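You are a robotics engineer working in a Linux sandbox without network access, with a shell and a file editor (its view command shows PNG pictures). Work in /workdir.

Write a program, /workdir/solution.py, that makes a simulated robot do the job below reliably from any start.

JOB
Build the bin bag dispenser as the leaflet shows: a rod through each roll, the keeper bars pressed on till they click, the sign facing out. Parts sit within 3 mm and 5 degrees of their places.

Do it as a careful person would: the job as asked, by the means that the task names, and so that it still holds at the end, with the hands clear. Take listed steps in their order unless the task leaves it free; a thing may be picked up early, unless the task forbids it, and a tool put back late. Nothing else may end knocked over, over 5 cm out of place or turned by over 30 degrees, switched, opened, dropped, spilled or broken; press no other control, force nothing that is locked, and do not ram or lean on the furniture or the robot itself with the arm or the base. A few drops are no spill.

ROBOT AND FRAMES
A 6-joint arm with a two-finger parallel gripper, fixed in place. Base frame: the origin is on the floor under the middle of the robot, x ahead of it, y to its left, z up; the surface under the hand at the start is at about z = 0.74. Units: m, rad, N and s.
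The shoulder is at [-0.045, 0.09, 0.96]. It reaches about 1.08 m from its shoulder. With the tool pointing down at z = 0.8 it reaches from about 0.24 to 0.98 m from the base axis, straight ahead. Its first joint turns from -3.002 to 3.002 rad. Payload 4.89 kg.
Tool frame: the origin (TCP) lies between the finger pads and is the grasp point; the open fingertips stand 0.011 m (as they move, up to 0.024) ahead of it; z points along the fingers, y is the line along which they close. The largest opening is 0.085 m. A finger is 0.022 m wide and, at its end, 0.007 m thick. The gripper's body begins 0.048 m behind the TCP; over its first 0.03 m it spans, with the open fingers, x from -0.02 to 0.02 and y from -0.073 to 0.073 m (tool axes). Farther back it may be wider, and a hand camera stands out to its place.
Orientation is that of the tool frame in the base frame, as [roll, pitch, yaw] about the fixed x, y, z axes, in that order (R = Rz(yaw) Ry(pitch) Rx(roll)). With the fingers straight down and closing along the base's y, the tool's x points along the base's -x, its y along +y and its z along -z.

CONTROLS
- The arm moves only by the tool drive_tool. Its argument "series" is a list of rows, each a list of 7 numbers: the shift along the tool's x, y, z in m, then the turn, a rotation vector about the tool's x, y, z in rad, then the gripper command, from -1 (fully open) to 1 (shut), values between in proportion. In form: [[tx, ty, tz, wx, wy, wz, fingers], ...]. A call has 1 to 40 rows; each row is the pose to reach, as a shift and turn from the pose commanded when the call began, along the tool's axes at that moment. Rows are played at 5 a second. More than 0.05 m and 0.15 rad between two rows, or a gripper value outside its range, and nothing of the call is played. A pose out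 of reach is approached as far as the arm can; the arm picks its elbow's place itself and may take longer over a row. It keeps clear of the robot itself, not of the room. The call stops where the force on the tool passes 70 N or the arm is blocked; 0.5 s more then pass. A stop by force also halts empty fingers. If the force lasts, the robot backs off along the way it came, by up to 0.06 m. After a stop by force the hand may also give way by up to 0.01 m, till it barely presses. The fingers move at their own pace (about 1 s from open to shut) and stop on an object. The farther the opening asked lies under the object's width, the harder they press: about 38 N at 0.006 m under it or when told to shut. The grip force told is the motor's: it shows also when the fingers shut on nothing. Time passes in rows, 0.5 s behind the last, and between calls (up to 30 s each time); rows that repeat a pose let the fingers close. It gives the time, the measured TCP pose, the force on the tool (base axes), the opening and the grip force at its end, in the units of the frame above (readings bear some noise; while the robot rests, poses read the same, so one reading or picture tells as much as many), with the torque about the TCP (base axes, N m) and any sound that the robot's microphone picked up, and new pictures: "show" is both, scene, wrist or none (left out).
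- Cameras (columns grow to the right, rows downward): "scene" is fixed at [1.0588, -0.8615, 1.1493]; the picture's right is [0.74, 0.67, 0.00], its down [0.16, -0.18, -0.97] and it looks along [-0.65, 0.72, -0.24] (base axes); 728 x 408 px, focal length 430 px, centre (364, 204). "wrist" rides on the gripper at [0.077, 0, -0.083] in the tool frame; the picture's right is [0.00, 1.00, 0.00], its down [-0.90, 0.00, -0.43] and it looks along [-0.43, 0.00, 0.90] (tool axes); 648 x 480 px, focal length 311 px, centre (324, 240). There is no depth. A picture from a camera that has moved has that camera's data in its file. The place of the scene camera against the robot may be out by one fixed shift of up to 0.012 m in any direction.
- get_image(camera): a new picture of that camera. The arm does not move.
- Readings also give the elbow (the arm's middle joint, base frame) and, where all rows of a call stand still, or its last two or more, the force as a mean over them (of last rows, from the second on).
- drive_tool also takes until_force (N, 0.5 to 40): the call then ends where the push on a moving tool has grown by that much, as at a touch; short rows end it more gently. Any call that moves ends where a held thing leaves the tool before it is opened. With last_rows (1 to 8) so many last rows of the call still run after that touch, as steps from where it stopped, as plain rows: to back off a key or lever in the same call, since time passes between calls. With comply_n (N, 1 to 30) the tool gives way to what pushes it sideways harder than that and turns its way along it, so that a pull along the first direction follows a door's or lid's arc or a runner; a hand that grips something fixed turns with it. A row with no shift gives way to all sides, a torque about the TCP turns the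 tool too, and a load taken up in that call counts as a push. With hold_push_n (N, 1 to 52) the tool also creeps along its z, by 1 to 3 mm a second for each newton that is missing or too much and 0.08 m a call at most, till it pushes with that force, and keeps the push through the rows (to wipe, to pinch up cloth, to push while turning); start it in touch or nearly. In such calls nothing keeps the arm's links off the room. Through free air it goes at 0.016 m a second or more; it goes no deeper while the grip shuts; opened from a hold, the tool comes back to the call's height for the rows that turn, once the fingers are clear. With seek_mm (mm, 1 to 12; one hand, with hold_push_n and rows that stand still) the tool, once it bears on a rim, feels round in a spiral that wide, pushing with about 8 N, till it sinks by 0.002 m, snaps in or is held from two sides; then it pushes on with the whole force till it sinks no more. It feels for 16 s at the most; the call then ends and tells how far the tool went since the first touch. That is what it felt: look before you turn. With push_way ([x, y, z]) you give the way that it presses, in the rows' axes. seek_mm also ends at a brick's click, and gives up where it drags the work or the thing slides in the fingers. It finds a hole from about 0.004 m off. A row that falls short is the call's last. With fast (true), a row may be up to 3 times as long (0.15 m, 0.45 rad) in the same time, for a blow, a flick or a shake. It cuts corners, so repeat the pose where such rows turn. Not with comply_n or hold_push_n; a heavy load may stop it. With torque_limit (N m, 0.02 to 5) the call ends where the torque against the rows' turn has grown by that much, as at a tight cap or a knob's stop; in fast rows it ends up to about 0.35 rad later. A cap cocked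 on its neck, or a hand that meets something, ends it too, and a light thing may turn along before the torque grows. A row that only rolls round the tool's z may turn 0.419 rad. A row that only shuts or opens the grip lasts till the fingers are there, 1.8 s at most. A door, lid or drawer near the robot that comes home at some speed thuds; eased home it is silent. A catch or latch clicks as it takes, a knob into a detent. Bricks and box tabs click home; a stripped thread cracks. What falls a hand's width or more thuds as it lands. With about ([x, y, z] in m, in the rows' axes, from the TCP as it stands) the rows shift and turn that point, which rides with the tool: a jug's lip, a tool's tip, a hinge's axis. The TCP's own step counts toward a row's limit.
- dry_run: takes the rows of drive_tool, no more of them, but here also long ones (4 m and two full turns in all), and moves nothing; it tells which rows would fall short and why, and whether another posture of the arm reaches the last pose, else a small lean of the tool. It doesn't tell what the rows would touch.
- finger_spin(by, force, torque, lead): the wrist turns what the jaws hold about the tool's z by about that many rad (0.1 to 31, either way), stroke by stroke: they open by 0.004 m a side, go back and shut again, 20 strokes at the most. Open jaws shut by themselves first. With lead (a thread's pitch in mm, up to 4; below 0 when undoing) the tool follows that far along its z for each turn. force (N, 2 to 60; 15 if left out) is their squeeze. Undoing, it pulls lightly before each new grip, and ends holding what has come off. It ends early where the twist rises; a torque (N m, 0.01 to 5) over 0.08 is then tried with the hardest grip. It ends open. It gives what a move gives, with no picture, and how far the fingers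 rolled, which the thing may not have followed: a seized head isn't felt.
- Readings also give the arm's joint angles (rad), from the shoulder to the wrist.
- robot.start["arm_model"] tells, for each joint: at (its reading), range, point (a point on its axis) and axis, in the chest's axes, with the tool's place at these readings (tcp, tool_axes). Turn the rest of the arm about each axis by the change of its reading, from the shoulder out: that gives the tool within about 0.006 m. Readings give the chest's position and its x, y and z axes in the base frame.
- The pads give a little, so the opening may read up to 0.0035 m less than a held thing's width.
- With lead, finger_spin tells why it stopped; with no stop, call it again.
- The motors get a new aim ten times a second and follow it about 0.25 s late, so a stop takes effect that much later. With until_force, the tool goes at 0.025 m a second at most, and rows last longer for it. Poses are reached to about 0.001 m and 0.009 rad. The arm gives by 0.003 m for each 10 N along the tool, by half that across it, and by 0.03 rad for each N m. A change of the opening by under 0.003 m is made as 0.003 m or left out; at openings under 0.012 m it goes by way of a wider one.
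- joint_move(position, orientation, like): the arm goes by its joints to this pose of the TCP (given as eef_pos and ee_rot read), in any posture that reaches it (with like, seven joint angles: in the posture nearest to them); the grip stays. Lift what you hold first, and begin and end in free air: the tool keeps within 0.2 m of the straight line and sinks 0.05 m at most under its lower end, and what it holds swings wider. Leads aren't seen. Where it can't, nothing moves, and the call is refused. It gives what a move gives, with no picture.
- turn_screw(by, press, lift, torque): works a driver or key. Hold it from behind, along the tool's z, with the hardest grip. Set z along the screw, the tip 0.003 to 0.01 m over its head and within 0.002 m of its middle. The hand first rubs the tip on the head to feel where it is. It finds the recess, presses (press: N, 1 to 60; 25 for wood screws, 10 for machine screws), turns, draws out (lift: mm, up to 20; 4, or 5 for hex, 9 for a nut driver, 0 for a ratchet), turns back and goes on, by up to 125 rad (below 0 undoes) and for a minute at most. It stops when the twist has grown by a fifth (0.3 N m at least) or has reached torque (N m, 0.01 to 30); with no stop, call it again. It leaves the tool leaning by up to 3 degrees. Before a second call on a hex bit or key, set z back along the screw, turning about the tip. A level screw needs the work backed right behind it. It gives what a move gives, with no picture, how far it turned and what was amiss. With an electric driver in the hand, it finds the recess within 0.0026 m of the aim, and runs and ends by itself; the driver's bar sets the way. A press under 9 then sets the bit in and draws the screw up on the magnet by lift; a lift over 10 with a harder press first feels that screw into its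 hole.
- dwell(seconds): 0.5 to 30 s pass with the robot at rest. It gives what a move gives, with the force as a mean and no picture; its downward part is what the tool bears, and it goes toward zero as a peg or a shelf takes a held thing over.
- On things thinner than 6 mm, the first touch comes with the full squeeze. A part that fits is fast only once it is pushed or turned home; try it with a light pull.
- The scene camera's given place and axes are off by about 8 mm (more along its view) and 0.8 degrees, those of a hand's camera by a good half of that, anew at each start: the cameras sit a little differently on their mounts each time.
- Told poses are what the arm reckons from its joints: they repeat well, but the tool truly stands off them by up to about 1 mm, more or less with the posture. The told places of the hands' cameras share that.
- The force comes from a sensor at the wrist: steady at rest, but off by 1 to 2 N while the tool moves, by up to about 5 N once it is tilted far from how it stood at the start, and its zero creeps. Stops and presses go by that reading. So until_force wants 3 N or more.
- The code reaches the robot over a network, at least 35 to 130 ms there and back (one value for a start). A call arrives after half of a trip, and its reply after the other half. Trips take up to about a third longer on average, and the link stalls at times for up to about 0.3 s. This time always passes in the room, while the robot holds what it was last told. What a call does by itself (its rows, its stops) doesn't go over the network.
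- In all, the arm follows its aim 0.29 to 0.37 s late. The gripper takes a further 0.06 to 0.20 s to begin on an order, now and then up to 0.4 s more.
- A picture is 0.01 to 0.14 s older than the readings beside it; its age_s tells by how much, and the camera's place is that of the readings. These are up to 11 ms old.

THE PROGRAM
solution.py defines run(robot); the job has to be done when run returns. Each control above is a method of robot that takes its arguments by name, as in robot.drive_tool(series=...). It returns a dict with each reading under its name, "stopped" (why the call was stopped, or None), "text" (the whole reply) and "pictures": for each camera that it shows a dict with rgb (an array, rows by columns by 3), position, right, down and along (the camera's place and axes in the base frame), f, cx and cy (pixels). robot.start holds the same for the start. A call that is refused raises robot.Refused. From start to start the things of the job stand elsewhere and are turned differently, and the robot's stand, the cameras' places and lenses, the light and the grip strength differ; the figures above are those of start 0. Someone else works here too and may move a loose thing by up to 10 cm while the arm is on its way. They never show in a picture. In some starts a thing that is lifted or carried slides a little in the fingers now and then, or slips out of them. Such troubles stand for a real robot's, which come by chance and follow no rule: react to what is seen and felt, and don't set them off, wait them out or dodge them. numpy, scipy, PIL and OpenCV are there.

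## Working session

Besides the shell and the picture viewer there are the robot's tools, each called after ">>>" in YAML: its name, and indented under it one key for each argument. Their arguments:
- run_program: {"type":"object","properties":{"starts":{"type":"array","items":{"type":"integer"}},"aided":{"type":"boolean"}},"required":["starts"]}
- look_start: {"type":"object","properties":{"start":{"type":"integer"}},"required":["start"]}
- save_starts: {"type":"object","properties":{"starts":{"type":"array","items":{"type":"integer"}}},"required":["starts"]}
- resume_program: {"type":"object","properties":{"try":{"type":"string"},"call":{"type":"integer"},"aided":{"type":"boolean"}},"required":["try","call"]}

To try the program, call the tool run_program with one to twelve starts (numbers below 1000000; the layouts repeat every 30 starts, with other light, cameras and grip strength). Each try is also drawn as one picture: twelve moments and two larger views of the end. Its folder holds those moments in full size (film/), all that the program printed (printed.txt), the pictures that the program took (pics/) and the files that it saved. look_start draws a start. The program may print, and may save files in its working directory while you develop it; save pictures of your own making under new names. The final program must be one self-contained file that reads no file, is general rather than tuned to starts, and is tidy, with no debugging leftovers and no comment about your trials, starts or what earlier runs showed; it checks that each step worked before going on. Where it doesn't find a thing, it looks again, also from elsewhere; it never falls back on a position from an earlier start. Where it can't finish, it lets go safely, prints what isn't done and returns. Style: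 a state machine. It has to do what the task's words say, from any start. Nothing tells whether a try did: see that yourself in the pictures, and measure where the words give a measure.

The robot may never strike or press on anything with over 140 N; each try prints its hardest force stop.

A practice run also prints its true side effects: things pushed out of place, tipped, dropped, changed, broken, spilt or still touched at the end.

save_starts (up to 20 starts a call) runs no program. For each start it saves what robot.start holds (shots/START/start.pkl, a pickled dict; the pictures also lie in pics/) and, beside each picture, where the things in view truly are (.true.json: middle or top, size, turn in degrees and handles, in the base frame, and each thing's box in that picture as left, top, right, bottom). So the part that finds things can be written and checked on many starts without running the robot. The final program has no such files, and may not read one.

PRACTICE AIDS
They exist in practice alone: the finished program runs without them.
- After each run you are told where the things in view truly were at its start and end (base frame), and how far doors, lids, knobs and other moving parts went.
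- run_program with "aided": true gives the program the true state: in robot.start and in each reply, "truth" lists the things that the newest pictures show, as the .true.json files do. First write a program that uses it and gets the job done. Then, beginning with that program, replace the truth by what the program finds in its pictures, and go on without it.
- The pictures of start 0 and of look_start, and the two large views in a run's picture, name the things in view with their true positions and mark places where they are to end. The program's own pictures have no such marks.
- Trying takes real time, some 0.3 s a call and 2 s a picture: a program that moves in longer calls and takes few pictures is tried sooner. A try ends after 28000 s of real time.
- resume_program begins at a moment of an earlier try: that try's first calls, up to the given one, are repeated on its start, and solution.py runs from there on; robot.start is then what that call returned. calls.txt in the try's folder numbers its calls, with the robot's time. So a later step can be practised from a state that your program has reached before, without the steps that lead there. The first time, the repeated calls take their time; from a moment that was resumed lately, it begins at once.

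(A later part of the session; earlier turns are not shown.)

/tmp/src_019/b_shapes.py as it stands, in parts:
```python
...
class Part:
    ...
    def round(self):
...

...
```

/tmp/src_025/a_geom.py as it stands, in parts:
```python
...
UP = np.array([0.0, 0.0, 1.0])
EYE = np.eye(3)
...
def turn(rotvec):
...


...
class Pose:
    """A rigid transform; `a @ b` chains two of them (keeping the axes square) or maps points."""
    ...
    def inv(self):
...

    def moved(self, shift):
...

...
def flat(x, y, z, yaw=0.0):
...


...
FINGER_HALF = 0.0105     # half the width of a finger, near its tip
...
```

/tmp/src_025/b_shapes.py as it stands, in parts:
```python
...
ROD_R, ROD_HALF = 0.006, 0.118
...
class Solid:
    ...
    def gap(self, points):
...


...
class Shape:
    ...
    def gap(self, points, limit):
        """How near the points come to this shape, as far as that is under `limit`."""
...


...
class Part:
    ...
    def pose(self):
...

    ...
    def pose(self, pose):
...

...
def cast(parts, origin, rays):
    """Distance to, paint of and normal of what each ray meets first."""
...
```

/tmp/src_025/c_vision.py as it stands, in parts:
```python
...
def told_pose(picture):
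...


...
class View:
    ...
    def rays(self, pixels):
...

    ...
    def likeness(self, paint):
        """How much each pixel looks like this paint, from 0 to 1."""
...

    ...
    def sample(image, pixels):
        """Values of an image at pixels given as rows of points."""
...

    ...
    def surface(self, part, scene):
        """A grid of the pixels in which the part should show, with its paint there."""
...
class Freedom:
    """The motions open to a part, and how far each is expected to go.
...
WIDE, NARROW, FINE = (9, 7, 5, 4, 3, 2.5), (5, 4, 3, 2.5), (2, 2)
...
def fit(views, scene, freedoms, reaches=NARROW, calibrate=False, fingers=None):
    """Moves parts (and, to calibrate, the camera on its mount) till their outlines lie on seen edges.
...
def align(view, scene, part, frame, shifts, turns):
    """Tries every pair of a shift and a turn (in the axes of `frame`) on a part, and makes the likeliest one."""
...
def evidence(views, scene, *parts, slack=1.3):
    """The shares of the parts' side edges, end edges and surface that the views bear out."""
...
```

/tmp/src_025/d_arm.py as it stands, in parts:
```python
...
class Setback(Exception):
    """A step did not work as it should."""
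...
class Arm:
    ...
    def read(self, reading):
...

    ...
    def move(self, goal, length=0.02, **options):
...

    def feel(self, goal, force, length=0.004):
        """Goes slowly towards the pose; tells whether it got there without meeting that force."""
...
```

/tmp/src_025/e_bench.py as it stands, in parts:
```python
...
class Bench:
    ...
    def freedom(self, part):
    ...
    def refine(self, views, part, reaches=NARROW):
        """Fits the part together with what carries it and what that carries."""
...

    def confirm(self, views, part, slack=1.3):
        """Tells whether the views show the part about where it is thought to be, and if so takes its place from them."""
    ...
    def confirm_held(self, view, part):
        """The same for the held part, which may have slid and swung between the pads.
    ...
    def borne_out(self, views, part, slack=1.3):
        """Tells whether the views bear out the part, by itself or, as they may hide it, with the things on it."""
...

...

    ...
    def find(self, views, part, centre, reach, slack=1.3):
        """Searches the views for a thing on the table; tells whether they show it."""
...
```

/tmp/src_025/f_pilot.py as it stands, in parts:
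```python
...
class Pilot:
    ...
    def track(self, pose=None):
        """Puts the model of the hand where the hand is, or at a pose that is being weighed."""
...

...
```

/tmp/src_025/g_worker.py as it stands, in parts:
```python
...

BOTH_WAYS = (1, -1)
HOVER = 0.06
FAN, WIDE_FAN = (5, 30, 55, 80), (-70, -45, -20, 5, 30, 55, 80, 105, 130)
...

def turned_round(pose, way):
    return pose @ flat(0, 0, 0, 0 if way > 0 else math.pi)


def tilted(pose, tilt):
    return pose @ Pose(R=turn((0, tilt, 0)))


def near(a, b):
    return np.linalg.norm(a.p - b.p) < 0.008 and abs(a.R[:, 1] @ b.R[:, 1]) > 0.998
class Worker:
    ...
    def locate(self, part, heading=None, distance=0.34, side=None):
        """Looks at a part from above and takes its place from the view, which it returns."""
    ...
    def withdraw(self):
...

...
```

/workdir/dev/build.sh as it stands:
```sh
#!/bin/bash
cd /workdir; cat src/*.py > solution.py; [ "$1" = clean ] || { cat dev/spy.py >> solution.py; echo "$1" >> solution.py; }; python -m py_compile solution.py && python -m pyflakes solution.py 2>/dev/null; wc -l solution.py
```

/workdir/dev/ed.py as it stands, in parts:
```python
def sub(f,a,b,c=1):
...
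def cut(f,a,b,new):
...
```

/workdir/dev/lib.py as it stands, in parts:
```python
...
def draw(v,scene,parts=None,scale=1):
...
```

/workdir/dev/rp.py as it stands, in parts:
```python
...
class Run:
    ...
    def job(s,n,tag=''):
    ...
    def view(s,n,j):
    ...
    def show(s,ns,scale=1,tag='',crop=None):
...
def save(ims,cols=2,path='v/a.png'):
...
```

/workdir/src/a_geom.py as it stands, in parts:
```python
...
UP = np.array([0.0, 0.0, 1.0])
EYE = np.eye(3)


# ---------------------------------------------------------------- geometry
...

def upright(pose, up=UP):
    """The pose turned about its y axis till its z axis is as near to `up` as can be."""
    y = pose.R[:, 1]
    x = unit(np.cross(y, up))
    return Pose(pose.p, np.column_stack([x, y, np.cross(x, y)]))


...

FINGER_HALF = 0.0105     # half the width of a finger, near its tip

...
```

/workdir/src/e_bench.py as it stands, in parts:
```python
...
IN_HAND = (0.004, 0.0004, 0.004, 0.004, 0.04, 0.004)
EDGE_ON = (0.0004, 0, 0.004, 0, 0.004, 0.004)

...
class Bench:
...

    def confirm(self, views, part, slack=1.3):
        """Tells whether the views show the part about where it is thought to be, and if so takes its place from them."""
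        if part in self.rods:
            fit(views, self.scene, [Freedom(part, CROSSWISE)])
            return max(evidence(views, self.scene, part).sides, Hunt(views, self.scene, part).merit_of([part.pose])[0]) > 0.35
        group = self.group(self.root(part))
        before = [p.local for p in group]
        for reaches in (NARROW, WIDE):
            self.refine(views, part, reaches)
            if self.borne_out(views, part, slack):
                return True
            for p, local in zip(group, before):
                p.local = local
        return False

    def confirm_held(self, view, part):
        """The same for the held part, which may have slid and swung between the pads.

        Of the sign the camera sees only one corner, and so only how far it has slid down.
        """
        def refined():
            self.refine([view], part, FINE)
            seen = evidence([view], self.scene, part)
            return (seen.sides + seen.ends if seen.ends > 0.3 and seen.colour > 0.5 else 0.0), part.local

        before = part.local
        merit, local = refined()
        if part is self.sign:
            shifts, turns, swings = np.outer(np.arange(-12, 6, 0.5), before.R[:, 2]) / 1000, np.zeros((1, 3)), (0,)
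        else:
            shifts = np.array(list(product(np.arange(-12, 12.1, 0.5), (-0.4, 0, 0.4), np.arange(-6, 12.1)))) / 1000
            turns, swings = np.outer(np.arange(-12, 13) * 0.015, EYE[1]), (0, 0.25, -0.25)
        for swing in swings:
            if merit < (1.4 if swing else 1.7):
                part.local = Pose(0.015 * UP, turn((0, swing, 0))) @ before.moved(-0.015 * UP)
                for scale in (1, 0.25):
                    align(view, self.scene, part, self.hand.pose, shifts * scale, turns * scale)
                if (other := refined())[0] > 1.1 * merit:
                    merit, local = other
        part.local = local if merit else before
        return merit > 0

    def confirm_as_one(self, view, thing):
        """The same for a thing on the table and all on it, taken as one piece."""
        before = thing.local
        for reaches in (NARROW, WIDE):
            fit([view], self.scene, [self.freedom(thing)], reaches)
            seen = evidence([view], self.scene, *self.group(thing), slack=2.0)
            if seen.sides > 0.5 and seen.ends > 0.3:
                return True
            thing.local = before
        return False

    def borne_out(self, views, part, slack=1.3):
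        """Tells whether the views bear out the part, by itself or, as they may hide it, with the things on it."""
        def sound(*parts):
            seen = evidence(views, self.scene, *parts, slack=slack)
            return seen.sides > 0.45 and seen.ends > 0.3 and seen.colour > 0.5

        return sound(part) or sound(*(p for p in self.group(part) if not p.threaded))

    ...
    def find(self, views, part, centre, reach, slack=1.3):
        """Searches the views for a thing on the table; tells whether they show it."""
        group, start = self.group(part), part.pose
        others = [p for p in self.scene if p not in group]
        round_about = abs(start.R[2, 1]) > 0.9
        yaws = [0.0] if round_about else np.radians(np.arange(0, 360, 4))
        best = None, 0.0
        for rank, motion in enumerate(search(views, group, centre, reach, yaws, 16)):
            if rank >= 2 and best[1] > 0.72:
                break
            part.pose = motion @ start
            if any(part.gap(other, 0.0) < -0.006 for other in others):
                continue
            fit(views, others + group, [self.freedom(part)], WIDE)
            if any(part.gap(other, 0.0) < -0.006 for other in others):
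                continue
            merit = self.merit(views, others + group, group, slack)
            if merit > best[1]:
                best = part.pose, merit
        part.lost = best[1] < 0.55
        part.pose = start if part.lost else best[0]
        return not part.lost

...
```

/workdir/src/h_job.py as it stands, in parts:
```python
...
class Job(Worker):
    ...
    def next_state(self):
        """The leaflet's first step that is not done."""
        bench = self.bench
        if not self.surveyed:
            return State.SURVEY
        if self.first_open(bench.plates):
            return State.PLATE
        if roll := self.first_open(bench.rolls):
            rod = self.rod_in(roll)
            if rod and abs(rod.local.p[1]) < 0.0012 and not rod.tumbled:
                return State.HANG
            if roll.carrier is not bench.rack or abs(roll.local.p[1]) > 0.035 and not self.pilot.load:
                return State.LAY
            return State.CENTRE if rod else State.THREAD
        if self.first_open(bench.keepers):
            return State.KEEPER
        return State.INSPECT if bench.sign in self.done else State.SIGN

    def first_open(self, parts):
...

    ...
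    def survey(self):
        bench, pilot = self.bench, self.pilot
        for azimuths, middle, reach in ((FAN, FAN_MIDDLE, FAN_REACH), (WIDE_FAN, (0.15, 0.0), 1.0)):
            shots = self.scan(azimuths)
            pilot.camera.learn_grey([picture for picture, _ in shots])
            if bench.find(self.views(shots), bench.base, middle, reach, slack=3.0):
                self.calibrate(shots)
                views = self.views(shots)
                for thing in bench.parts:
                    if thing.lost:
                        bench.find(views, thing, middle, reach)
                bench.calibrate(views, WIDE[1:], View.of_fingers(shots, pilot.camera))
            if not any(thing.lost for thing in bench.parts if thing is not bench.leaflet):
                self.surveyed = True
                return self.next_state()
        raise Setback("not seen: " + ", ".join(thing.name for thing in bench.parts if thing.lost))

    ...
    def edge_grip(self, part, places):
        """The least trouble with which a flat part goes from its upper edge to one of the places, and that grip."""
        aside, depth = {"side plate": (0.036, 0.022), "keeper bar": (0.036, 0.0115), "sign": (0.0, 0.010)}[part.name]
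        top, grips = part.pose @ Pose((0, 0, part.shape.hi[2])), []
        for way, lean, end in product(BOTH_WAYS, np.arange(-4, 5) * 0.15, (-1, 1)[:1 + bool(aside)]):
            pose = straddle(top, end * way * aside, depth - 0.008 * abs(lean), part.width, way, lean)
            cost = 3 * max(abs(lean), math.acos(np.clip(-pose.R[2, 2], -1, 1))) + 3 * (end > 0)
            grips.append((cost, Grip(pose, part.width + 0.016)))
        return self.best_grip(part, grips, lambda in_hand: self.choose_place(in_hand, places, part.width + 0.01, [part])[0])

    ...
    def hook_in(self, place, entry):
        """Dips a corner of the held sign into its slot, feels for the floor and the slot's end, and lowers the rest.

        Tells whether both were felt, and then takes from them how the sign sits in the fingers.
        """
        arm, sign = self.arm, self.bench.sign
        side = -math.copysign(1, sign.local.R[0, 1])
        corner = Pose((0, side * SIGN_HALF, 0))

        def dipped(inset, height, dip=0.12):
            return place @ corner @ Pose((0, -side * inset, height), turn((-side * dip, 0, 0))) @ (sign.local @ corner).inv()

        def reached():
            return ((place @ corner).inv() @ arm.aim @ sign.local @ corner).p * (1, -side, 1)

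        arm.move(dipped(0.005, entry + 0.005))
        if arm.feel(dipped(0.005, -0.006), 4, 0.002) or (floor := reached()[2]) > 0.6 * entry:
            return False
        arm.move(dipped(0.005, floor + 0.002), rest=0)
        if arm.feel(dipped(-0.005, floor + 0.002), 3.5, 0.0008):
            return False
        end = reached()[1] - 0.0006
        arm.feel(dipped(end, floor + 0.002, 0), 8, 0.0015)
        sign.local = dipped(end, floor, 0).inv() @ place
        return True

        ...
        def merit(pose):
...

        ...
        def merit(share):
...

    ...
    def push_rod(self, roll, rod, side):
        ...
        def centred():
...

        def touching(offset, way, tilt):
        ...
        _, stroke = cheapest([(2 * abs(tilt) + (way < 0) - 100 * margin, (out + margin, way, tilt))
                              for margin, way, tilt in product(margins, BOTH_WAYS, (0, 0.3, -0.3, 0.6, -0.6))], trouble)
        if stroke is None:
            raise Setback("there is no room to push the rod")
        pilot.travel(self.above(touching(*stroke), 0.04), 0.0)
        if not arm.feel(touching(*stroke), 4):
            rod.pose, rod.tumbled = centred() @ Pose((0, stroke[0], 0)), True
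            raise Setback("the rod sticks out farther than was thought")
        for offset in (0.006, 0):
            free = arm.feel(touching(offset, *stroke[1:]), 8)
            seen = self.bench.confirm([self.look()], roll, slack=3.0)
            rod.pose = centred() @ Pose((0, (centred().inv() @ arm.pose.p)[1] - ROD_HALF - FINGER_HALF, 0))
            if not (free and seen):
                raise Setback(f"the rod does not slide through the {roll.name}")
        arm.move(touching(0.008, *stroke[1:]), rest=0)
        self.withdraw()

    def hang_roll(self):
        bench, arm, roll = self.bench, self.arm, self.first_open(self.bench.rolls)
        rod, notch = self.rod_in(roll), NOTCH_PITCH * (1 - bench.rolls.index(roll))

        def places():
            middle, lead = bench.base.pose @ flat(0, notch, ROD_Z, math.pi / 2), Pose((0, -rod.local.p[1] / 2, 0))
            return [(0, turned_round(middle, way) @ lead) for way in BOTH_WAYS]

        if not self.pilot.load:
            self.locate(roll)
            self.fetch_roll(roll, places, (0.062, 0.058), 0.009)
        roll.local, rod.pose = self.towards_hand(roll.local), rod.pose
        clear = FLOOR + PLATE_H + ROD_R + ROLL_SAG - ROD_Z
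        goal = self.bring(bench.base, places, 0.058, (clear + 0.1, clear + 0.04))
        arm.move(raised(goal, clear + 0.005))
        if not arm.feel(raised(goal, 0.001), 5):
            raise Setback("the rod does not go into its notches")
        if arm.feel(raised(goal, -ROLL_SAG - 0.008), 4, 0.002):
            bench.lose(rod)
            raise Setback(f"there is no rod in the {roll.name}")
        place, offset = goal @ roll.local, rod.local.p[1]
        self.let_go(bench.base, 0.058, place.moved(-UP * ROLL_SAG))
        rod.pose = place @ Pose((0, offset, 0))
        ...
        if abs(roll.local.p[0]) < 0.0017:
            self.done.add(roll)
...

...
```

```bash
cd /workdir; cat > /tmp/e1.py <<'EOF'
exec(open('dev/ed.py').read())
# helpers move to geometry
sub('g','''def turned_round(pose, way):
    return pose @ flat(0, 0, 0, 0 if way > 0 else math.pi)


def tilted(pose, tilt):
    return pose @ Pose(R=turn((0, tilt, 0)))


''','')
sub('g','BOTH_WAYS = (1, -1)\n','')
sub('a','EYE = np.eye(3)\n','EYE = np.eye(3)\nBOTH_WAYS = (1, -1)\n')
sub('a','def upright(pose','''def turned_round(pose, way):
    return pose @ flat(0, 0, 0, 0 if way > 0 else math.pi)


def tilted(pose, tilt):
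    return pose @ Pose(R=turn((0, tilt, 0)))


def upright(pose''')
sub('a','FINGER_HALF = 0.0105 ','FINGER_HALF = 0.0114 ')
# 1 base both ways
cut('e','''            part.pose = motion @ start
''','''        part.lost = best[1] < 0.55''','''            for way in BOTH_WAYS[:1 + (part is self.base)]:       # the base looks much the same from both ends
                part.pose = turned_round(motion @ start, way)
                if has_room():
                    fit(views, others + group, [self.freedom(part)], WIDE)
                    if has_room() and (merit := self.merit(views, others + group, group, slack)) > best[1]:
                        best = part.pose, merit
''')
sub('e','''        group, start = self.group(part), part.pose
        others =''','''        def has_room():
            return all(part.gap(other, 0.0) >= -0.006 for other in others)

        group, start = self.group(part), part.pose
        others =''')
sub('h','''                    if thing.lost:
                        bench.find(views''','''                    if thing.lost or thing is bench.base:
                        bench.find(views''')
# 2 push rod
cut('h','''        for offset in (0.006, 0):
            free''','''    def hang_roll''','''        free = arm.feel(touching(0, *stroke[1:]), 8)
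        finger = arm.pose.p
        arm.move(arm.aim.moved(0.008 * centred().R[:, 1]), rest=0)
        self.withdraw()
        self.locate(roll)
        rod.pose = centred() @ Pose((0, (centred().inv() @ finger)[1] - ROD_HALF - FINGER_HALF, 0))
        if not free:
            raise Setback(f"the rod does not slide through the {roll.name}")

''')
sub('h','abs(rod.local.p[1]) < 0.0012','abs(rod.local.p[1]) < 0.0015')
sub('e','def confirm(self, views, part, slack=1.3)','def confirm(self, views, part)')
sub('e','self.borne_out(views, part, slack)','self.borne_out(views, part)')
sub('e','def borne_out(self, views, part, slack=1.3)','def borne_out(self, views, part)')
sub('e','seen = evidence(views, self.scene, *parts, slack=slack)','seen = evidence(views, self.scene, *parts)')
EOF
python /tmp/e1.py; dev/build.sh; python dev/replay.py 25_14; head -30 /tmp/rep/25_14/log.txt | grep -v '^    \.' | cut -c1-150; grep -n "find#" /tmp/rep/25_14/log.txt | head -12
```

```text
2418 solution.py
== SURVEY 0 t 0 cpu 1
  find#16 base True 47/54/80 [0.482 0.377 0.752]
  cal [ 0.   4.5 -6.6] [ 5.  -7.1 -3.8] 0.7405
  seen#24 base True 94/67/99 err [0.4, 1.1, 0.5] tilt 0
  seen#24 base True 100/78/99 err [0.4, 1.1, 0.5] tilt 0
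  seen#24 base True 94/62/97 err [0.4, 1.1, 0.5] tilt 0
  seen#24 base True 95/85/98 err [0.4, 1.1, 0.5] tilt 0
  find#24 base True 86/76/98 [0.485 0.38  0.752]
  find#24 plate rack True 88/73/84 [0.661 0.259 0.75 ]
  find#24 rod rest True 64/45/74 [0.337 0.53  0.751]
  find#24 leaflet True 85/89/72 [0.678 0.546 0.873]
  find#24 blue roll True 84/92/80 [0.163 0.582 0.822]
  find#24 green roll True 76/83/88 [0.204 0.705 0.822]
  find#24 black roll True 87/98/86 [0.341 0.728 0.822]
  find#24 keeper bar True 100/98/87 [0.846 0.135 0.749]
  find#24 keeper bar True 100/100/85 [0.716 0.155 0.749]
  cal [-0.2  4.3 -5.9] [ 4.9 -6.1 -4.4] 0.7401
== PLATE 24 t 40.5 cpu 36
10:  find#16 base True 47/54/80 [0.482 0.377 0.752]
20:  find#24 base True 86/76/98 [0.485 0.38  0.752]
21:  find#24 plate rack True 88/73/84 [0.661 0.259 0.75 ]
22:  find#24 rod rest True 64/45/74 [0.337 0.53  0.751]
23:  find#24 leaflet True 85/89/72 [0.678 0.546 0.873]
24:  find#24 blue roll True 84/92/80 [0.163 0.582 0.822]
25:  find#24 green roll True 76/83/88 [0.204 0.705 0.822]
26:  find#24 black roll True 87/98/86 [0.341 0.728 0.822]
27:  find#24 keeper bar True 100/98/87 [0.846 0.135 0.749]
28:  find#24 keeper bar True 100/100/85 [0.716 0.155 0.749]Traceback (most recent call last):
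  File "/workdir/dev/replay.py", line 35, in <module>
    so=sys.stdout; sys.stdout=open('out.txt','w'); g['run'](Fake(rec)); sys.stdout=so
                                                   ~~~~~~~~^^^^^^^^^^^
  File "solution", line 2415, in run
  File "solution", line 2364, in verdict
  File "/workdir/dev/replay.py", line 16, in get_image
    if s.n>=len(s.rec): raise End
                        ^^^^^^^^^
End
```

```bash
cd /workdir; dev/lg 25_19 | grep -n "SIGN" | head -3; dev/lg 25_19 | sed -n '/== SIGN/,$p' | head -70
```

```text
239:== SIGN 365 t 714.6 cpu 117
246:== SIGN 378 t 734.4 cpu 118
259:== SIGN 404 t 789.6 cpu 126
== SIGN 365 t 714.6 cpu 117
  seen#367 plate rack True 95/95/99 err [0.1, 0.8, 0.0] tilt 0
  seen#367 sign True 100/92/98 err [0.4, 0.7, 0.0] tilt 0
  blue 0.26
  one#369 plate rack True [1.0, 0.65, 0.97] err [-0.1, -0.7, 0.0] tilt 0
    .371 t=727.1 8r 7 [0.7503, 0.312, 0.7972] F[-0.6, -0.1, 0.7] o=0.0201
!! the sign sits askew in the fingers
== SIGN 378 t 734.4 cpu 118
  load#380 sign 100/33/97 [0.1, -0.1, 31.9] pitch -0.3 slope -0.0 err [-0.2, -2.2, 1.3] tilt 1
  one#380 base True [0.74, 0.52, 0.88] err [-0.1, -0.6, 0.0] tilt 0
  load#382 sign 100/50/97 [0.1, -0.0, 29.7] pitch -0.3 slope 0.1 err [-0.7, -2.4, 3.7] tilt 0
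  one#382 base True [0.66, 0.57, 0.87] err [0.4, -0.5, 0.0] tilt 0
    .384 t=746.8 11r 4 [0.4801, 0.4072, 0.8079] F[0.8, 0.0, 1.0] o=0.0041 TOUCH 8
    .386 t=750.5 13r 3.5 [0.4762, 0.4115, 0.8097] F[0.1, -1.2, 1.0] o=0.0041 TOUCH 11
    .387 t=752.6 7r 8 [0.4797, 0.4072, 0.8015] F[1.4, -0.4, -0.4] o=0.0041
  hook True [ 1.2 -0.  33.3]
    .388 t=754.2 7r 12 [0.4805, 0.4074, 0.7992] F[1.0, 0.3, 0.7] o=0.0041 TOUCH 5
!! the sign sits askew in the fingers
    .393 t=765.8 14r 5 [0.7513, 0.3122, 0.8109] F[-1.1, 0.4, 1.6] o=0.0041 TOUCH 12
  fallen#404 sign True plate rack [0.752 0.313 0.764] [ 0. -0.  1.] err [0.4, 0.1, 0.0] tilt 0
== SIGN 404 t 789.6 cpu 126
  seen#406 plate rack True 96/95/97 err [0.1, 0.6, 0.0] tilt 0
  seen#406 sign True 100/96/96 err [0.2, 0.4, 0.0] tilt 0
  blue 0.27
  one#408 plate rack True [0.96, 0.94, 0.98] err [0.2, 0.1, 0.0] tilt 0
    .410 t=806.2 8r 7 [0.7519, 0.3139, 0.7964] F[-0.6, 0.4, 0.7] o=0.0197
  load#414 sign 100/50/98 [-0.1, -0.1, 32.8] pitch 0.1 slope -0.3 err [0.1, -1.2, -0.8] tilt 1
  load#416 sign 100/50/99 [-0.1, -0.0, 30.1] pitch 0.1 slope 0.0 err [-0.7, -1.4, 1.9] tilt 0
  one#416 base True [0.8, 0.57, 0.88] err [-0.3, -0.6, 0.0] tilt 0
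  load#418 sign 100/50/98 [-0.1, -0.0, 30.0] pitch 0.1 slope 0.0 err [-0.5, -1.5, 1.9] tilt 0
  one#418 base True [0.6, 0.51, 0.86] err [0.3, -0.7, 0.0] tilt 0
    .420 t=823.1 11r 4 [0.48, 0.4076, 0.8073] F[0.2, -0.1, 0.5] o=0.0041 TOUCH 9
    .422 t=826.7 13r 3.5 [0.476, 0.4116, 0.8089] F[1.1, -0.7, 0.5] o=0.0041 TOUCH 11
    .423 t=828.9 7r 8 [0.4796, 0.4075, 0.8006] F[0.7, -0.4, 1.1] o=0.0041
  hook True [ 1.3 -0.  32.6]
    .424 t=830.5 7r 12 [0.4802, 0.4079, 0.7985] F[-0.1, 0.5, 1.1] o=0.0041 TOUCH 5
!! the sign sits askew in the fingers
    .430 t=842.9 14r 5 [0.7521, 0.3142, 0.7982] F[-0.4, 0.6, 0.9] o=0.0041 TOUCH 14
  fallen#441 sign True plate rack [0.753 0.313 0.764] [-0.01  0.    1.  ] err [0.4, -1.0, 0.0] tilt 0
== SIGN 441 t 867.4 cpu 134
  seen#443 plate rack True 95/95/98 err [0.4, 0.4, 0.0] tilt 0
  seen#443 sign True 100/100/75 err [0.4, -0.7, 0.0] tilt 0
  blue 0.28
  one#445 plate rack True [0.93, 0.89, 0.98] err [0.4, 0.2, 0.0] tilt 0
    .447 t=884.1 8r 7 [0.7523, 0.3134, 0.7963] F[-1.2, 0.4, 0.8] o=0.0204
  load#451 sign 100/50/97 [-0.8, -0.2, 30.4] pitch -0.1 slope -0.0 err [0.4, -0.3, 1.6] tilt 1
  load#453 sign 100/83/99 [-0.8, -0.2, 29.2] pitch -0.1 slope -0.1 err [-0.6, -0.9, 3.0] tilt 0
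  one#453 base True [0.75, 0.55, 0.89] err [-0.3, -0.5, 0.0] tilt 0
  load#455 sign 89/83/87 [-0.8, -0.3, 25.7] pitch -0.1 slope 0.1 err [0.1, -1.1, 6.4] tilt 0
  one#455 base True [0.68, 0.56, 0.87] err [0.4, -0.5, 0.0] tilt 0
    .457 t=901.2 11r 4 [0.4808, 0.4067, 0.806] F[-0.4, 0.0, 0.0] o=0.0041 TOUCH 8
    .459 t=905.1 13r 3.5 [0.4764, 0.4111, 0.8083] F[0.8, -0.6, 0.1] o=0.0041 TOUCH 12
    .460 t=907.2 7r 8 [0.4801, 0.4072, 0.7997] F[2.3, 0.3, 0.9] o=0.0041
  hook True [ 1.2 -0.3 31.2]
    .461 t=908.8 7r 12 [0.4799, 0.4074, 0.7983] F[0.6, 0.6, 0.5] o=0.0041 TOUCH 5
  load#462 sign 90/50/72 [1.2, -0.4, 24.3] pitch -0.1 slope -0.3 err [-0.2, -3.2, 8.1] tilt 0
  load#465 sign 90/50/83 [1.2, -0.5, 22.9] pitch -0.1 slope -0.1 err [-0.3, -2.3, 9.2] tilt 0
  one#465 base True [0.75, 0.55, 0.85] err [0.7, -0.3, 0.0] tilt 0
    .467 t=915.6 11r 4 [0.4788, 0.408, 0.8066] F[-0.1, -0.3, 1.2] o=0.0041 TOUCH 5
  hook False [ 1.2 -0.5 22.9]
!! the sign sits askew in the fingers
    .475 t=930.0 14r 5 [0.7535, 0.3154, 0.7968] F[-0.8, -0.8, 1.3] o=0.0041 TOUCH 12
  fallen#486 sign True plate rack [0.755 0.315 0.764] [ 0. -0.  1.] err [0.3, -0.0, 0.0] tilt 0
== SIGN 486 t 954.6 cpu 144
  seen#488 plate rack True 97/97/98 err [0.1, 0.5, 0.0] tilt 0
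  seen#488 sign True 100/96/80 err [-0.3, 0.3, 0.0] tilt 0
  blue 0.29
  one#490 plate rack True [0.85, 0.94, 0.97] err [0.4, -0.0, 0.0] tilt 0
    .492 t=971.4 8r 7 [0.7545, 0.3162, 0.796] F[-0.8, -0.1, 1.1] o=0.0204
  load#496 sign 100/50/97 [0.7, -0.1, 32.5] pitch 0.1 slope -0.0 err [-0.1, -0.8, -0.6] tilt 1
```

```bash
cd /workdir; cat > /tmp/e2.py <<'EOF'
exec(open('dev/ed.py').read())
sub('e','EDGE_ON = (0.0004, 0, 0.004, 0, 0.004, 0.004)','EDGE_ON = (0.0004, 0, 0, 0, 0, 0.004)')
cut('e','''    def confirm_held''','''    def confirm_as_one''','''    def confirm_held(self, view, part):
        """The same for the held part, which may have slid and swung between the pads.

        The sign is seen edge on, and so only how it lies between them.
        """
        def refined():
            self.refine([view], part, FINE)
            seen = evidence([view], self.scene, part)
            sound = seen.colour > 0.5 and (seen.sides if part is self.sign else seen.ends) > 0.3
            return sound * (seen.sides + seen.ends), part.local

        before = part.local
        merit, local = refined()
        shifts = np.array(list(product(np.arange(-12, 12.1, 0.5), (-0.4, 0, 0.4), np.arange(-6, 12.1)))) / 1000
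        turns = np.outer(np.arange(-12, 13) * 0.015, EYE[1])
        for swing in (0, 0.25, -0.25) if part is not self.sign else ():
            if merit < (1.4 if swing else 1.7):
                part.local = Pose(0.015 * UP, turn((0, swing, 0))) @ before.moved(-0.015 * UP)
                for scale in (1, 0.25):
                    align(view, self.scene, part, self.hand.pose, shifts * scale, turns * scale)
                if (other := refined())[0] > 1.1 * merit:
                    merit, local = other
        part.local = local if merit else before
        return merit > 0

''')
sub('h','''        arm.move(dipped(0.005, entry + 0.005))
        if arm.feel(dipped(0.005, -0.006), 4, 0.002) or (floor := reached()[2]) > 0.6 * entry:
            return False
        arm.move(dipped(0.005, floor + 0.002), rest=0)
        if arm.feel(dipped(-0.005, floor + 0.002), 3.5, 0.0008):
''','''        arm.move(dipped(0.008, entry + 0.012))
        if arm.feel(dipped(0.008, -0.006), 4, 0.002) or (floor := reached()[2]) > 0.8 * entry:
            return False
        arm.move(dipped(0.008, floor + 0.002), rest=0)
        if arm.feel(dipped(-0.008, floor + 0.002), 3.5, 0.0008):
''')
sub('h','"sign": (0.0, 0.010)','"sign": (0.0, 0.013)')
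EOF
python /tmp/e2.py; dev/build.sh; dev/lg 25_20 | sed -n '/== LAY/,$p' | head -50
```

```text
2416 solution.py
== LAY 104 t 187.8 cpu 44
  seen#106 blue roll True 92/92/77 err [0.8, -0.5, 0.4] tilt 0
  grip blue roll [ 0.005 -0.055  0.003] [-0.65 -0.38 -0.66] cpu 46
  one#108 blue roll True [0.71, 0.43, 0.9] err [-0.1, -0.5, 0.6] tilt 0
    .110 t=203.0 8r 7 [0.0643, 0.5959, 0.8774] F[1.8, 0.8, 0.4] o=0.0699
  load#114 blue roll 96/97/91 [36.0, 0.4, 40.0] pitch 40.4 slope -89.1 err [-0.7, -1.5, 0.3] tilt 0
  load#116 blue roll 72/68/93 [36.2, -0.0, 40.5] pitch 40.7 slope -0.3 err [0.0, -1.5, 0.5] tilt 89
  one#116 plate rack True [0.85, 0.8, 0.7] err [0.2, 1.1, 0.5] tilt 0
    .118 t=223.0 11r 4.5 [0.5269, 0.2213, 0.7882] F[1.6, 0.6, 1.2] o=0.0511 TOUCH 11
  seen#123 plate rack True 100/100/77 err [0.6, 0.8, 0.5] tilt 0
  seen#123 blue roll True 100/100/95 err [-0.4, -0.0, 0.3] tilt 90
== THREAD 123 t 229.5 cpu 49
  seen#125 rod rest True 46/50/71 err [0.9, 0.3, 0.5] tilt 0
  one#127 rod rest True [0.69, 0.46, 0.95] err [-0.1, 0.5, 0.5] tilt 0
    .129 t=240.9 8r 7 [0.2049, 0.4974, 0.774] F[0.6, 0.8, 0.1] o=0.022
  load#133 rod 58/85/99 [-30.6, 0.1, 29.5] pitch 25.2 slope -0.1 err [1.4, 0.9, 0.4] tilt 90
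  seen#135 plate rack True 100/95/74 err [0.4, 0.5, 0.5] tilt 0
  seen#135 blue roll True 100/99/95 err [0.0, 0.3, 0.3] tilt 90
  load#138 rod 90/92/99 [-29.4, 0.0, 32.0] pitch 27.7 slope -2.1 err [-0.0, -0.8, 0.8] tilt 92
  load#140 rod 88/100/99 [-29.3, 0.0, 31.9] pitch 27.7 slope -0.0 err [1.1, -1.2, 1.1] tilt 90
    .142 t=265.7 8r 6 [0.6624, 0.3078, 0.7949] F[1.9, 0.4, 0.0] o=0.0116
  pushed False
    .144 t=268.5 9r 6 [0.634, 0.2878, 0.7945] F[2.0, 0.4, 1.1] o=0.0116
  pushed False
    .146 t=273.3 19r 8 [0.5726, 0.2447, 0.7943] F[1.9, 0.1, 0.6] o=0.0116
== CENTRE 149 t 277.3 cpu 53
  seen#151 plate rack True 100/100/78 err [0.5, 0.9, 0.5] tilt 0
  seen#151 blue roll True 100/100/94 err [-0.2, -0.1, 0.3] tilt 90
    .153 t=289.1 10r 4 [0.661, 0.3152, 0.7916] F[-0.3, -0.2, 0.2] o=0.0
    .154 t=294.0 21r 8 [0.5921, 0.2676, 0.7921] F[0.1, 0.0, -0.5] o=0.0
  seen#155 blue roll True 52/72/97 err [-1.0, -1.8, 0.3] tilt 90
    .156 t=295.6 2r 8 [0.5884, 0.2638, 0.7925] F[1.2, 0.5, -0.7] o=0.0
  seen#157 blue roll True 55/79/97 err [-0.9, -1.5, 0.3] tilt 90
  pushrod#160 at -0.8 side 1.0 err [-0.2, 0.7, 0.8] tilt 90 err [-0.9, -1.5, 0.3] tilt 90
== HANG 160 t 300.0 cpu 54
  seen#162 plate rack True 100/100/78 err [0.3, 1.0, 0.5] tilt 0
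  seen#162 blue roll True 100/100/95 err [-0.7, -1.1, 0.3] tilt 90
  grip blue roll [0.    0.    0.012] [ 0.  0. -1.] cpu 54
  one#164 plate rack True [0.62, 0.54, 0.91] err [-0.6, 0.5, 0.5] tilt 0
    .166 t=312.5 8r 7 [0.4812, 0.1899, 0.794] F[0.0, 0.0, -0.2] o=0.0623
  load#170 blue roll 81/54/85 [0.2, 0.2, 10.3] pitch -0.4 slope 0.3 err [-0.1, -1.0, 2.0] tilt 90
  load#173 blue roll 84/54/92 [0.2, 0.2, 10.9] pitch -0.6 slope 0.1 err [0.8, -0.5, 1.5] tilt 90
  one#173 base True [0.92, 0.83, 0.99] err [-0.5, 0.6, 0.5] tilt 0
  load#175 blue roll 85/56/93 [0.3, 0.3, 10.8] pitch -0.5 slope -0.1 err [1.2, -1.0, 2.1] tilt 90
  one#175 base True [0.76, 0.83, 0.98] err [-0.6, 0.7, 0.5] tilt 0
    .177 t=347.9 9r 5 [0.4651, 0.4547, 0.8081] F[0.1, -0.3, -1.6] o=0.0507
    .178 t=349.5 7r 4 [0.465, 0.4545, 0.8045] F[0.4, -0.3, -2.2] o=0.0507 TOUCH 5
  seen#183 base True 100/100/99 err [-0.4, 0.2, 0.5] tilt 0
  seen#183 blue roll True 88/70/96 err [1.2, -0.2, -0.0] tilt 90
== LAY 183 t 357.2 cpu 70
```

```bash
cd /workdir; dev/lg 25_18 | grep -n -B14 -A16 "pushed True" | head -90
```

```text
107-  one#158 plate rack True [0.9, 1.0, 0.97] err [-0.4, -0.7, 0.5] tilt 0
108-    .160 t=350.7 11r 4.5 [0.6974, 0.225, 0.7874] F[1.6, -0.2, -0.4] o=0.0521 TOUCH 11
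109-  seen#165 plate rack True 76/100/83 err [-1.0, -0.1, 0.5] tilt 0
110-  seen#165 green roll True 100/100/98 err [-0.9, -0.5, 0.3] tilt 90
111-== THREAD 165 t 358.5 cpu 84
112-  seen#167 rod rest True 60/70/77 err [0.1, -0.1, 0.5] tilt 0
113-  one#169 rod rest True [0.77, 0.84, 0.95] err [-0.5, -0.7, 0.5] tilt 0
114-    .171 t=369.9 8r 7 [0.3537, 0.4972, 0.7775] F[1.6, 0.8, 0.8] o=0.0216
115-  load#175 rod 70/76/99 [-29.0, -0.0, 37.0] pitch 29.7 slope 0.0 err [0.3, -0.4, -0.4] tilt 90
116-  seen#177 plate rack True 67/90/80 err [-1.1, -0.7, 0.5] tilt 0
117-  seen#177 green roll True 98/100/95 err [-1.0, -1.0, 0.3] tilt 90
118-  load#180 rod 90/100/84 [-27.8, 0.1, 38.9] pitch 34.1 slope -4.3 err [-0.6, -0.4, 1.0] tilt 95
119-  load#182 rod 96/100/85 [-27.4, 0.1, 39.4] pitch 34.3 slope -0.1 err [-0.7, -0.1, 0.8] tilt 90
120-    .184 t=396.6 8r 6 [0.5922, 0.0972, 0.7996] F[1.0, 0.9, 0.1] o=0.0115
121:  pushed True
122-!! the rod missed the bore
123-== THREAD 189 t 401.9 cpu 90
124-  seen#191 plate rack True 71/92/86 err [-0.8, -0.3, 0.5] tilt 0
125-  seen#191 green roll False 68/22/83 err [-1.1, 16.2, 0.3] tilt 90
126-  seen#191 green roll False 77/23/92 err [-1.0, 7.5, 0.3] tilt 90
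127-  seen#193 plate rack True 72/86/83 err [-0.5, -0.2, 0.5] tilt 0
128-  seen#193 green roll False 77/20/85 err [-0.6, 15.4, 0.3] tilt 90
129-  seen#193 green roll False 81/26/92 err [-0.6, 7.9, 0.3] tilt 90
130-!! the green roll is not where it was
131-    .195 t=423.6 14r 5 [0.353, 0.4977, 0.7774] F[1.1, -0.2, 1.6] o=0.0115 TOUCH 14
132-  find#206 green roll False  [0.    0.    0.822]
133-  fallen#206 green roll True plate rack [0.732 0.268 0.782] [0. 0. 1.] err [-0.8, -0.9, 0.3] tilt 90
134-  fallen#214 rod True rod rest [0.379 0.534 0.76 ] [0. 0. 1.] err [-0.7, -1.6, 0.5] tilt 90
135-== THREAD 214 t 474.2 cpu 100
136-  seen#216 rod rest True 63/67/82 err [-0.2, -0.1, 0.5] tilt 0
137-  one#218 rod rest True [0.57, 0.84, 0.94] err [-0.1, -0.6, 0.5] tilt 0
```

```bash
cd /workdir; cat > /tmp/t1.py <<'EOF'
exec(open('dev/rp.py').read())
R=Run('25_18'); j=R.job(183); roll=j.bench.rolls[1]; rod=j.pilot.load
k=185
j.arm.pose=told_pose(R.rec[k][2]['pictures']['wrist'])@j.pilot.camera.mount.inv(); j.pilot.track()
v=R.view(k,j); before=roll.pose; way=roll.pose.R[:,1]*np.sign(roll.pose.R[:,1]@(roll.centre-j.arm.pose.p))
ims=[]
for share in (0,0.5,0.75,1):
    roll.pose=before.moved(share*0.025*way)
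    fit([v],j.bench.scene,[Freedom(roll,(0.001,0.001,0.001,0,0,0))],FINE)
    print(share,np.round(evidence([v],j.bench.scene,roll),2))
    if share in(0,1): ims.append(draw(v,j.bench.scene,scale=2)[100:700,300:1000])
save(ims)
EOF
python /tmp/t1.py
```

```text
0 [0.62 0.48 0.85]
0.5 [0.86 0.56 0.88]
0.75 [1.   0.46 0.88]
1 [0.41 0.09 0.77]
```

View /workdir/v/a.png

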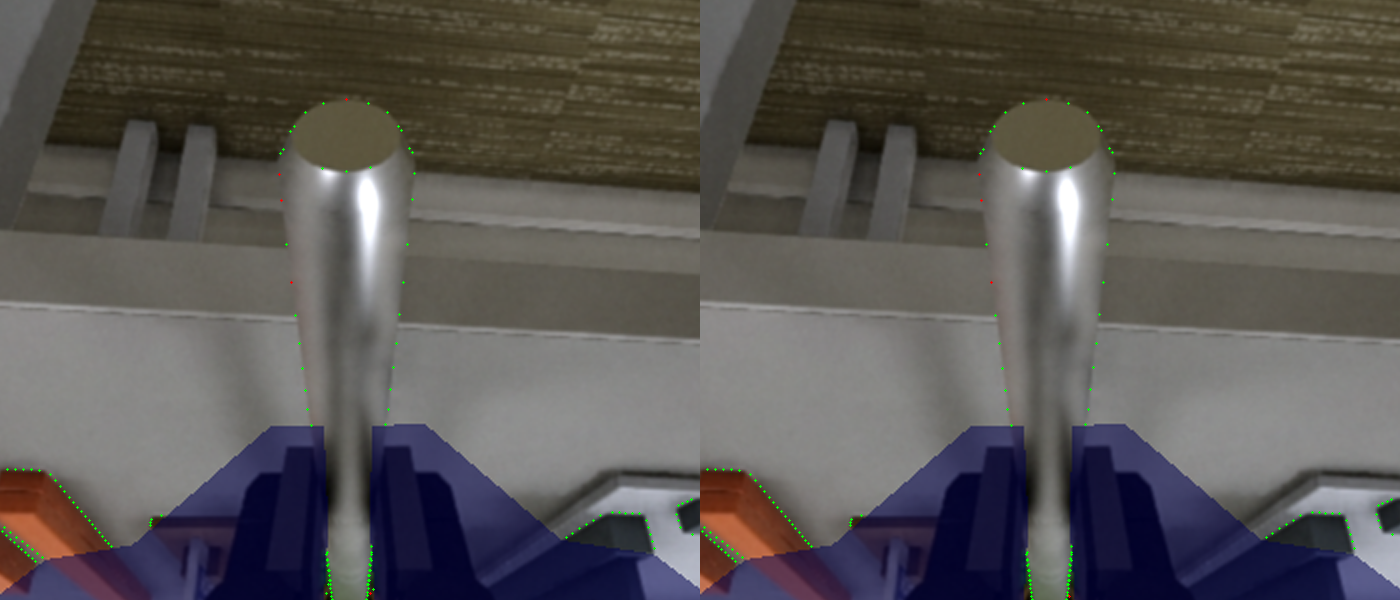

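```bash
cd /workdir; cat >> /tmp/t1.py <<'EOF'
roll.pose=before
ims=[draw(v,j.bench.scene,scale=2)[500:,300:1000]]
R=Run('25_20')
ims+=[im[500:,300:1000] for im in R.show([140,143,145],scale=2)]
save(ims)
EOF
python /tmp/t1.py
```

```text
0 [0.62 0.48 0.85]
0.5 [0.86 0.56 0.88]
0.75 [1.   0.46 0.88]
1 [0.41 0.09 0.77]
```

View /workdir/v/a.png

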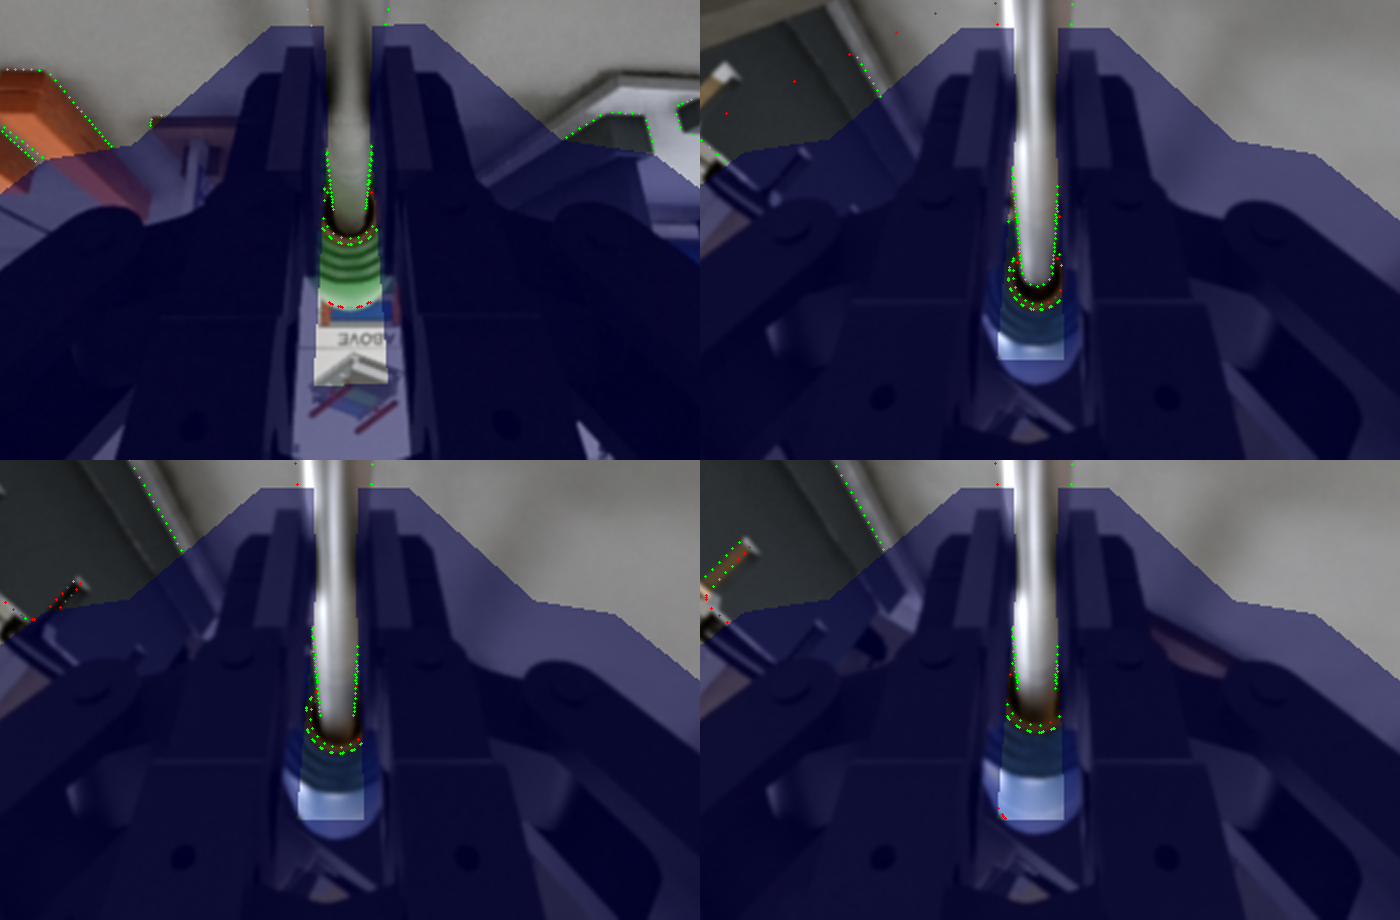

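```bash
cd /workdir; grep -c "pushed False" runs/*/log.txt | grep -v ":0" | wc -l; grep -h "pushed False" runs/*/log.txt | wc -l; grep -l "pushed True" runs/*/log.txt
cat > /tmp/t2.py <<'EOF'
exec(open('dev/rp.py').read())
import re
def agreement(view,scene,roll,poses):
    # pixels on which the poses differ
    pix=[]
    for q in poses:
        roll.pose=q; pix.append(view.surface(roll,scene)[0])
    pix=np.vstack(pix); out=[]; paints=[]
    for q in poses:
        roll.pose=q; paints.append(cast([roll,*[p for p in scene if p.carrier and p.carrier.name=='hand']],view.pose.p,view.rays(pix))[1])
    own=roll.shape.paints[0]
    like=view.sample(view.likeness(own),pix[None])[0]
    pred=[p==own for p in paints]
    diff=np.any(pred,0)&~np.all(pred,0)
    return [np.mean(np.where(p,like,1-like)[diff]) if diff.any() else 0 for p in pred],diff.sum()
for d in sorted(glob.glob('runs/02[345]_start*')):
    L=open(d+'/log.txt').read().split('\n'); r=d[5:8]+'_'+d.split('start')[1]; R=None
    for i,l in enumerate(L):
        if 'pushed' in l:
            n=int(re.match(r'\s+\.(\d+)',L[i-1])[1]); R=R or Run(r); j=R.job(n-1); k=n+1
            if R.rec[k][0]!='get_image': continue
            j.arm.pose=told_pose(R.rec[k][2]['pictures']['wrist'])@j.pilot.camera.mount.inv(); j.pilot.track()
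            roll=j.first_open(j.bench.rolls); v=R.view(k,j); b=roll.pose; way=b.R[:,1]*np.sign(b.R[:,1]@(roll.centre-j.arm.pose.p))
            depth=0.06 if 'pushed' in L[i-2] else 0.025
            a,n1=agreement(v,j.bench.scene,roll,[b,b.moved(0.8*depth*way)])
            c,n2=agreement(v,j.bench.scene,roll,[b.moved(-0.9*depth*way),b.moved(-0.1*depth*way)])
            print(r,k,roll.name[:5],depth,l.strip()[7:],np.round(a,2),n1,'| synth',np.round(c,2),n2)
EOF
python /tmp/t2.py
```

```text
23
96
runs/022_start13/log.txt
runs/025_start18/log.txtTraceback (most recent call last):
  File "/tmp/t2.py", line 17, in <module>
    L=open(d+'/log.txt').read().split('\n'); r=d[5:8]+'_'+d.split('start')[1]; R=None
      ~~~~^^^^^^^^^^^^^^
FileNotFoundError: [Errno 2] No such file or directory: 'runs/023_start12/log.txt'
```

```bash
cd /workdir; sed -i "s#glob.glob('runs/02\[345\]_start\*')#glob.glob('runs/02[245]_start*')#" /tmp/t2.py; python /tmp/t2.py 2>&1 | awk '{print}' | cut -c1-100 | awk 'NR%2==1 || /True/'
```

```text
022_12 164 blue  0.025 False [0.65 0.35] 71 | synth [0.13 0.87] 80
022_13 223 green 0.025 True [0.04 0.96] 48 | synth [0.03 0.97] 53
022_14 113 blue  0.025 False [0.37 0.63] 30 | synth [0.15 0.85] 37
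022_14 269 black 0.025 False [0.55 0.45] 39 | synth [0.09 0.91] 43
022_15 186 green 0.025 False [0.77 0.23] 40 | synth [0.05 0.95] 46
022_16 125 blue  0.025 False [0.64 0.36] 36 | synth [0.01 0.99] 40
022_16 281 black 0.025 False [0.68 0.32] 38 | synth [0.24 0.76] 43
022_17 288 green 0.025 False [0.73 0.27] 38 | synth [0.22 0.78] 36
022_8 107 blue  0.025 False [0.48 0.52] 35 | synth [0.23 0.77] 36
022_8 288 black 0.025 False [0.49 0.51] 48 | synth [0.22 0.78] 41
022_9 224 green 0.025 False [0.65 0.35] 38 | synth [0.12 0.88] 42
024_12 108 blue  0.025 False [0.68 0.32] 50 | synth [0.13 0.87] 66
024_12 186 green 0.025 False [0.78 0.22] 56 | synth [0.06 0.94] 61
024_12 309 black 0.025 False [0.55 0.45] 60 | synth [0.29 0.71] 66
024_15 149 blue  0.025 False [0.81 0.19] 39 | synth [0.1 0.9] 46
024_15 228 green 0.025 False [0.86 0.14] 36 | synth [0.13 0.87] 43
024_15 306 black 0.025 False [0.87 0.13] 48 | synth [0.25 0.75] 57
024_16 107 blue  0.025 False [0.69 0.31] 38 | synth [0.04 0.96] 41
024_16 194 green 0.025 False [0.84 0.16] 42 | synth [0.05 0.95] 43
024_16 281 black 0.025 False [0.65 0.35] 43 | synth [0.08 0.92] 44
024_8 129 blue  0.025 False [0.51 0.49] 37 | synth [0.19 0.81] 42
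024_8 251 green 0.025 False [0.75 0.25] 27 | synth [0.16 0.84] 24
024_8 362 black 0.025 False [0.45 0.55] 42 | synth [0.32 0.68] 42
024_9 107 blue  0.025 False [0.63 0.37] 39 | synth [0.15 0.85] 39
024_9 185 green 0.025 False [0.72 0.28] 43 | synth [0.15 0.85] 46
024_9 263 black 0.025 False [0.55 0.45] 37 | synth [0.1 0.9] 40
025_13 145 blue  0.025 False [0.75 0.25] 37 | synth [0.2 0.8] 42
025_13 245 green 0.025 False [0.77 0.23] 40 | synth [0. 1.] 42
025_13 433 black 0.025 False [0.66 0.34] 41 | synth [0.12 0.88] 44
025_16 107 blue  0.025 False [0.75 0.25] 36 | synth [0.03 0.97] 42
025_16 196 green 0.025 False [0.66 0.34] 37 | synth [0.1 0.9] 49
025_16 274 black 0.025 False [0.57 0.43] 32 | synth [0.15 0.85] 44
025_17 107 blue  0.025 False [0.64 0.36] 39 | synth [0.32 0.68] 43
025_18 107 blue  0.025 False [0.67 0.33] 38 | synth [0.12 0.88] 37
025_18 185 green 0.025 True [0.62 0.38] 32 | synth [0.09 0.91] 30
025_18 236 green 0.06 False [0.92 0.08] 110 | synth [0.12 0.88] 117
025_18 314 black 0.06 False [0.9 0.1] 107 | synth [0.28 0.72] 120
025_19 130 blue  0.06 False [0.87 0.13] 85 | synth [0.02 0.98] 93
025_19 208 green 0.06 False [0.93 0.07] 85 | synth [0. 1.] 93
025_19 286 black 0.06 False [0.89 0.11] 82 | synth [0.1 0.9] 86
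025_20 145 blue  0.06 False [0.84 0.16] 118 | synth [0.04 0.96] 115
025_20 224 green 0.06 False [0.94 0.06] 119 | synth [0.08 0.92] 120
025_21 115 blue  0.06 False [0.82 0.18] 64 | synth [0.12 0.88] 80
025_21 213 green 0.06 False [0.91 0.09] 81 | synth [0.11 0.89] 93
025_21 291 black 0.06 False [0.86 0.14] 88 | synth [0.28 0.72] 96
```

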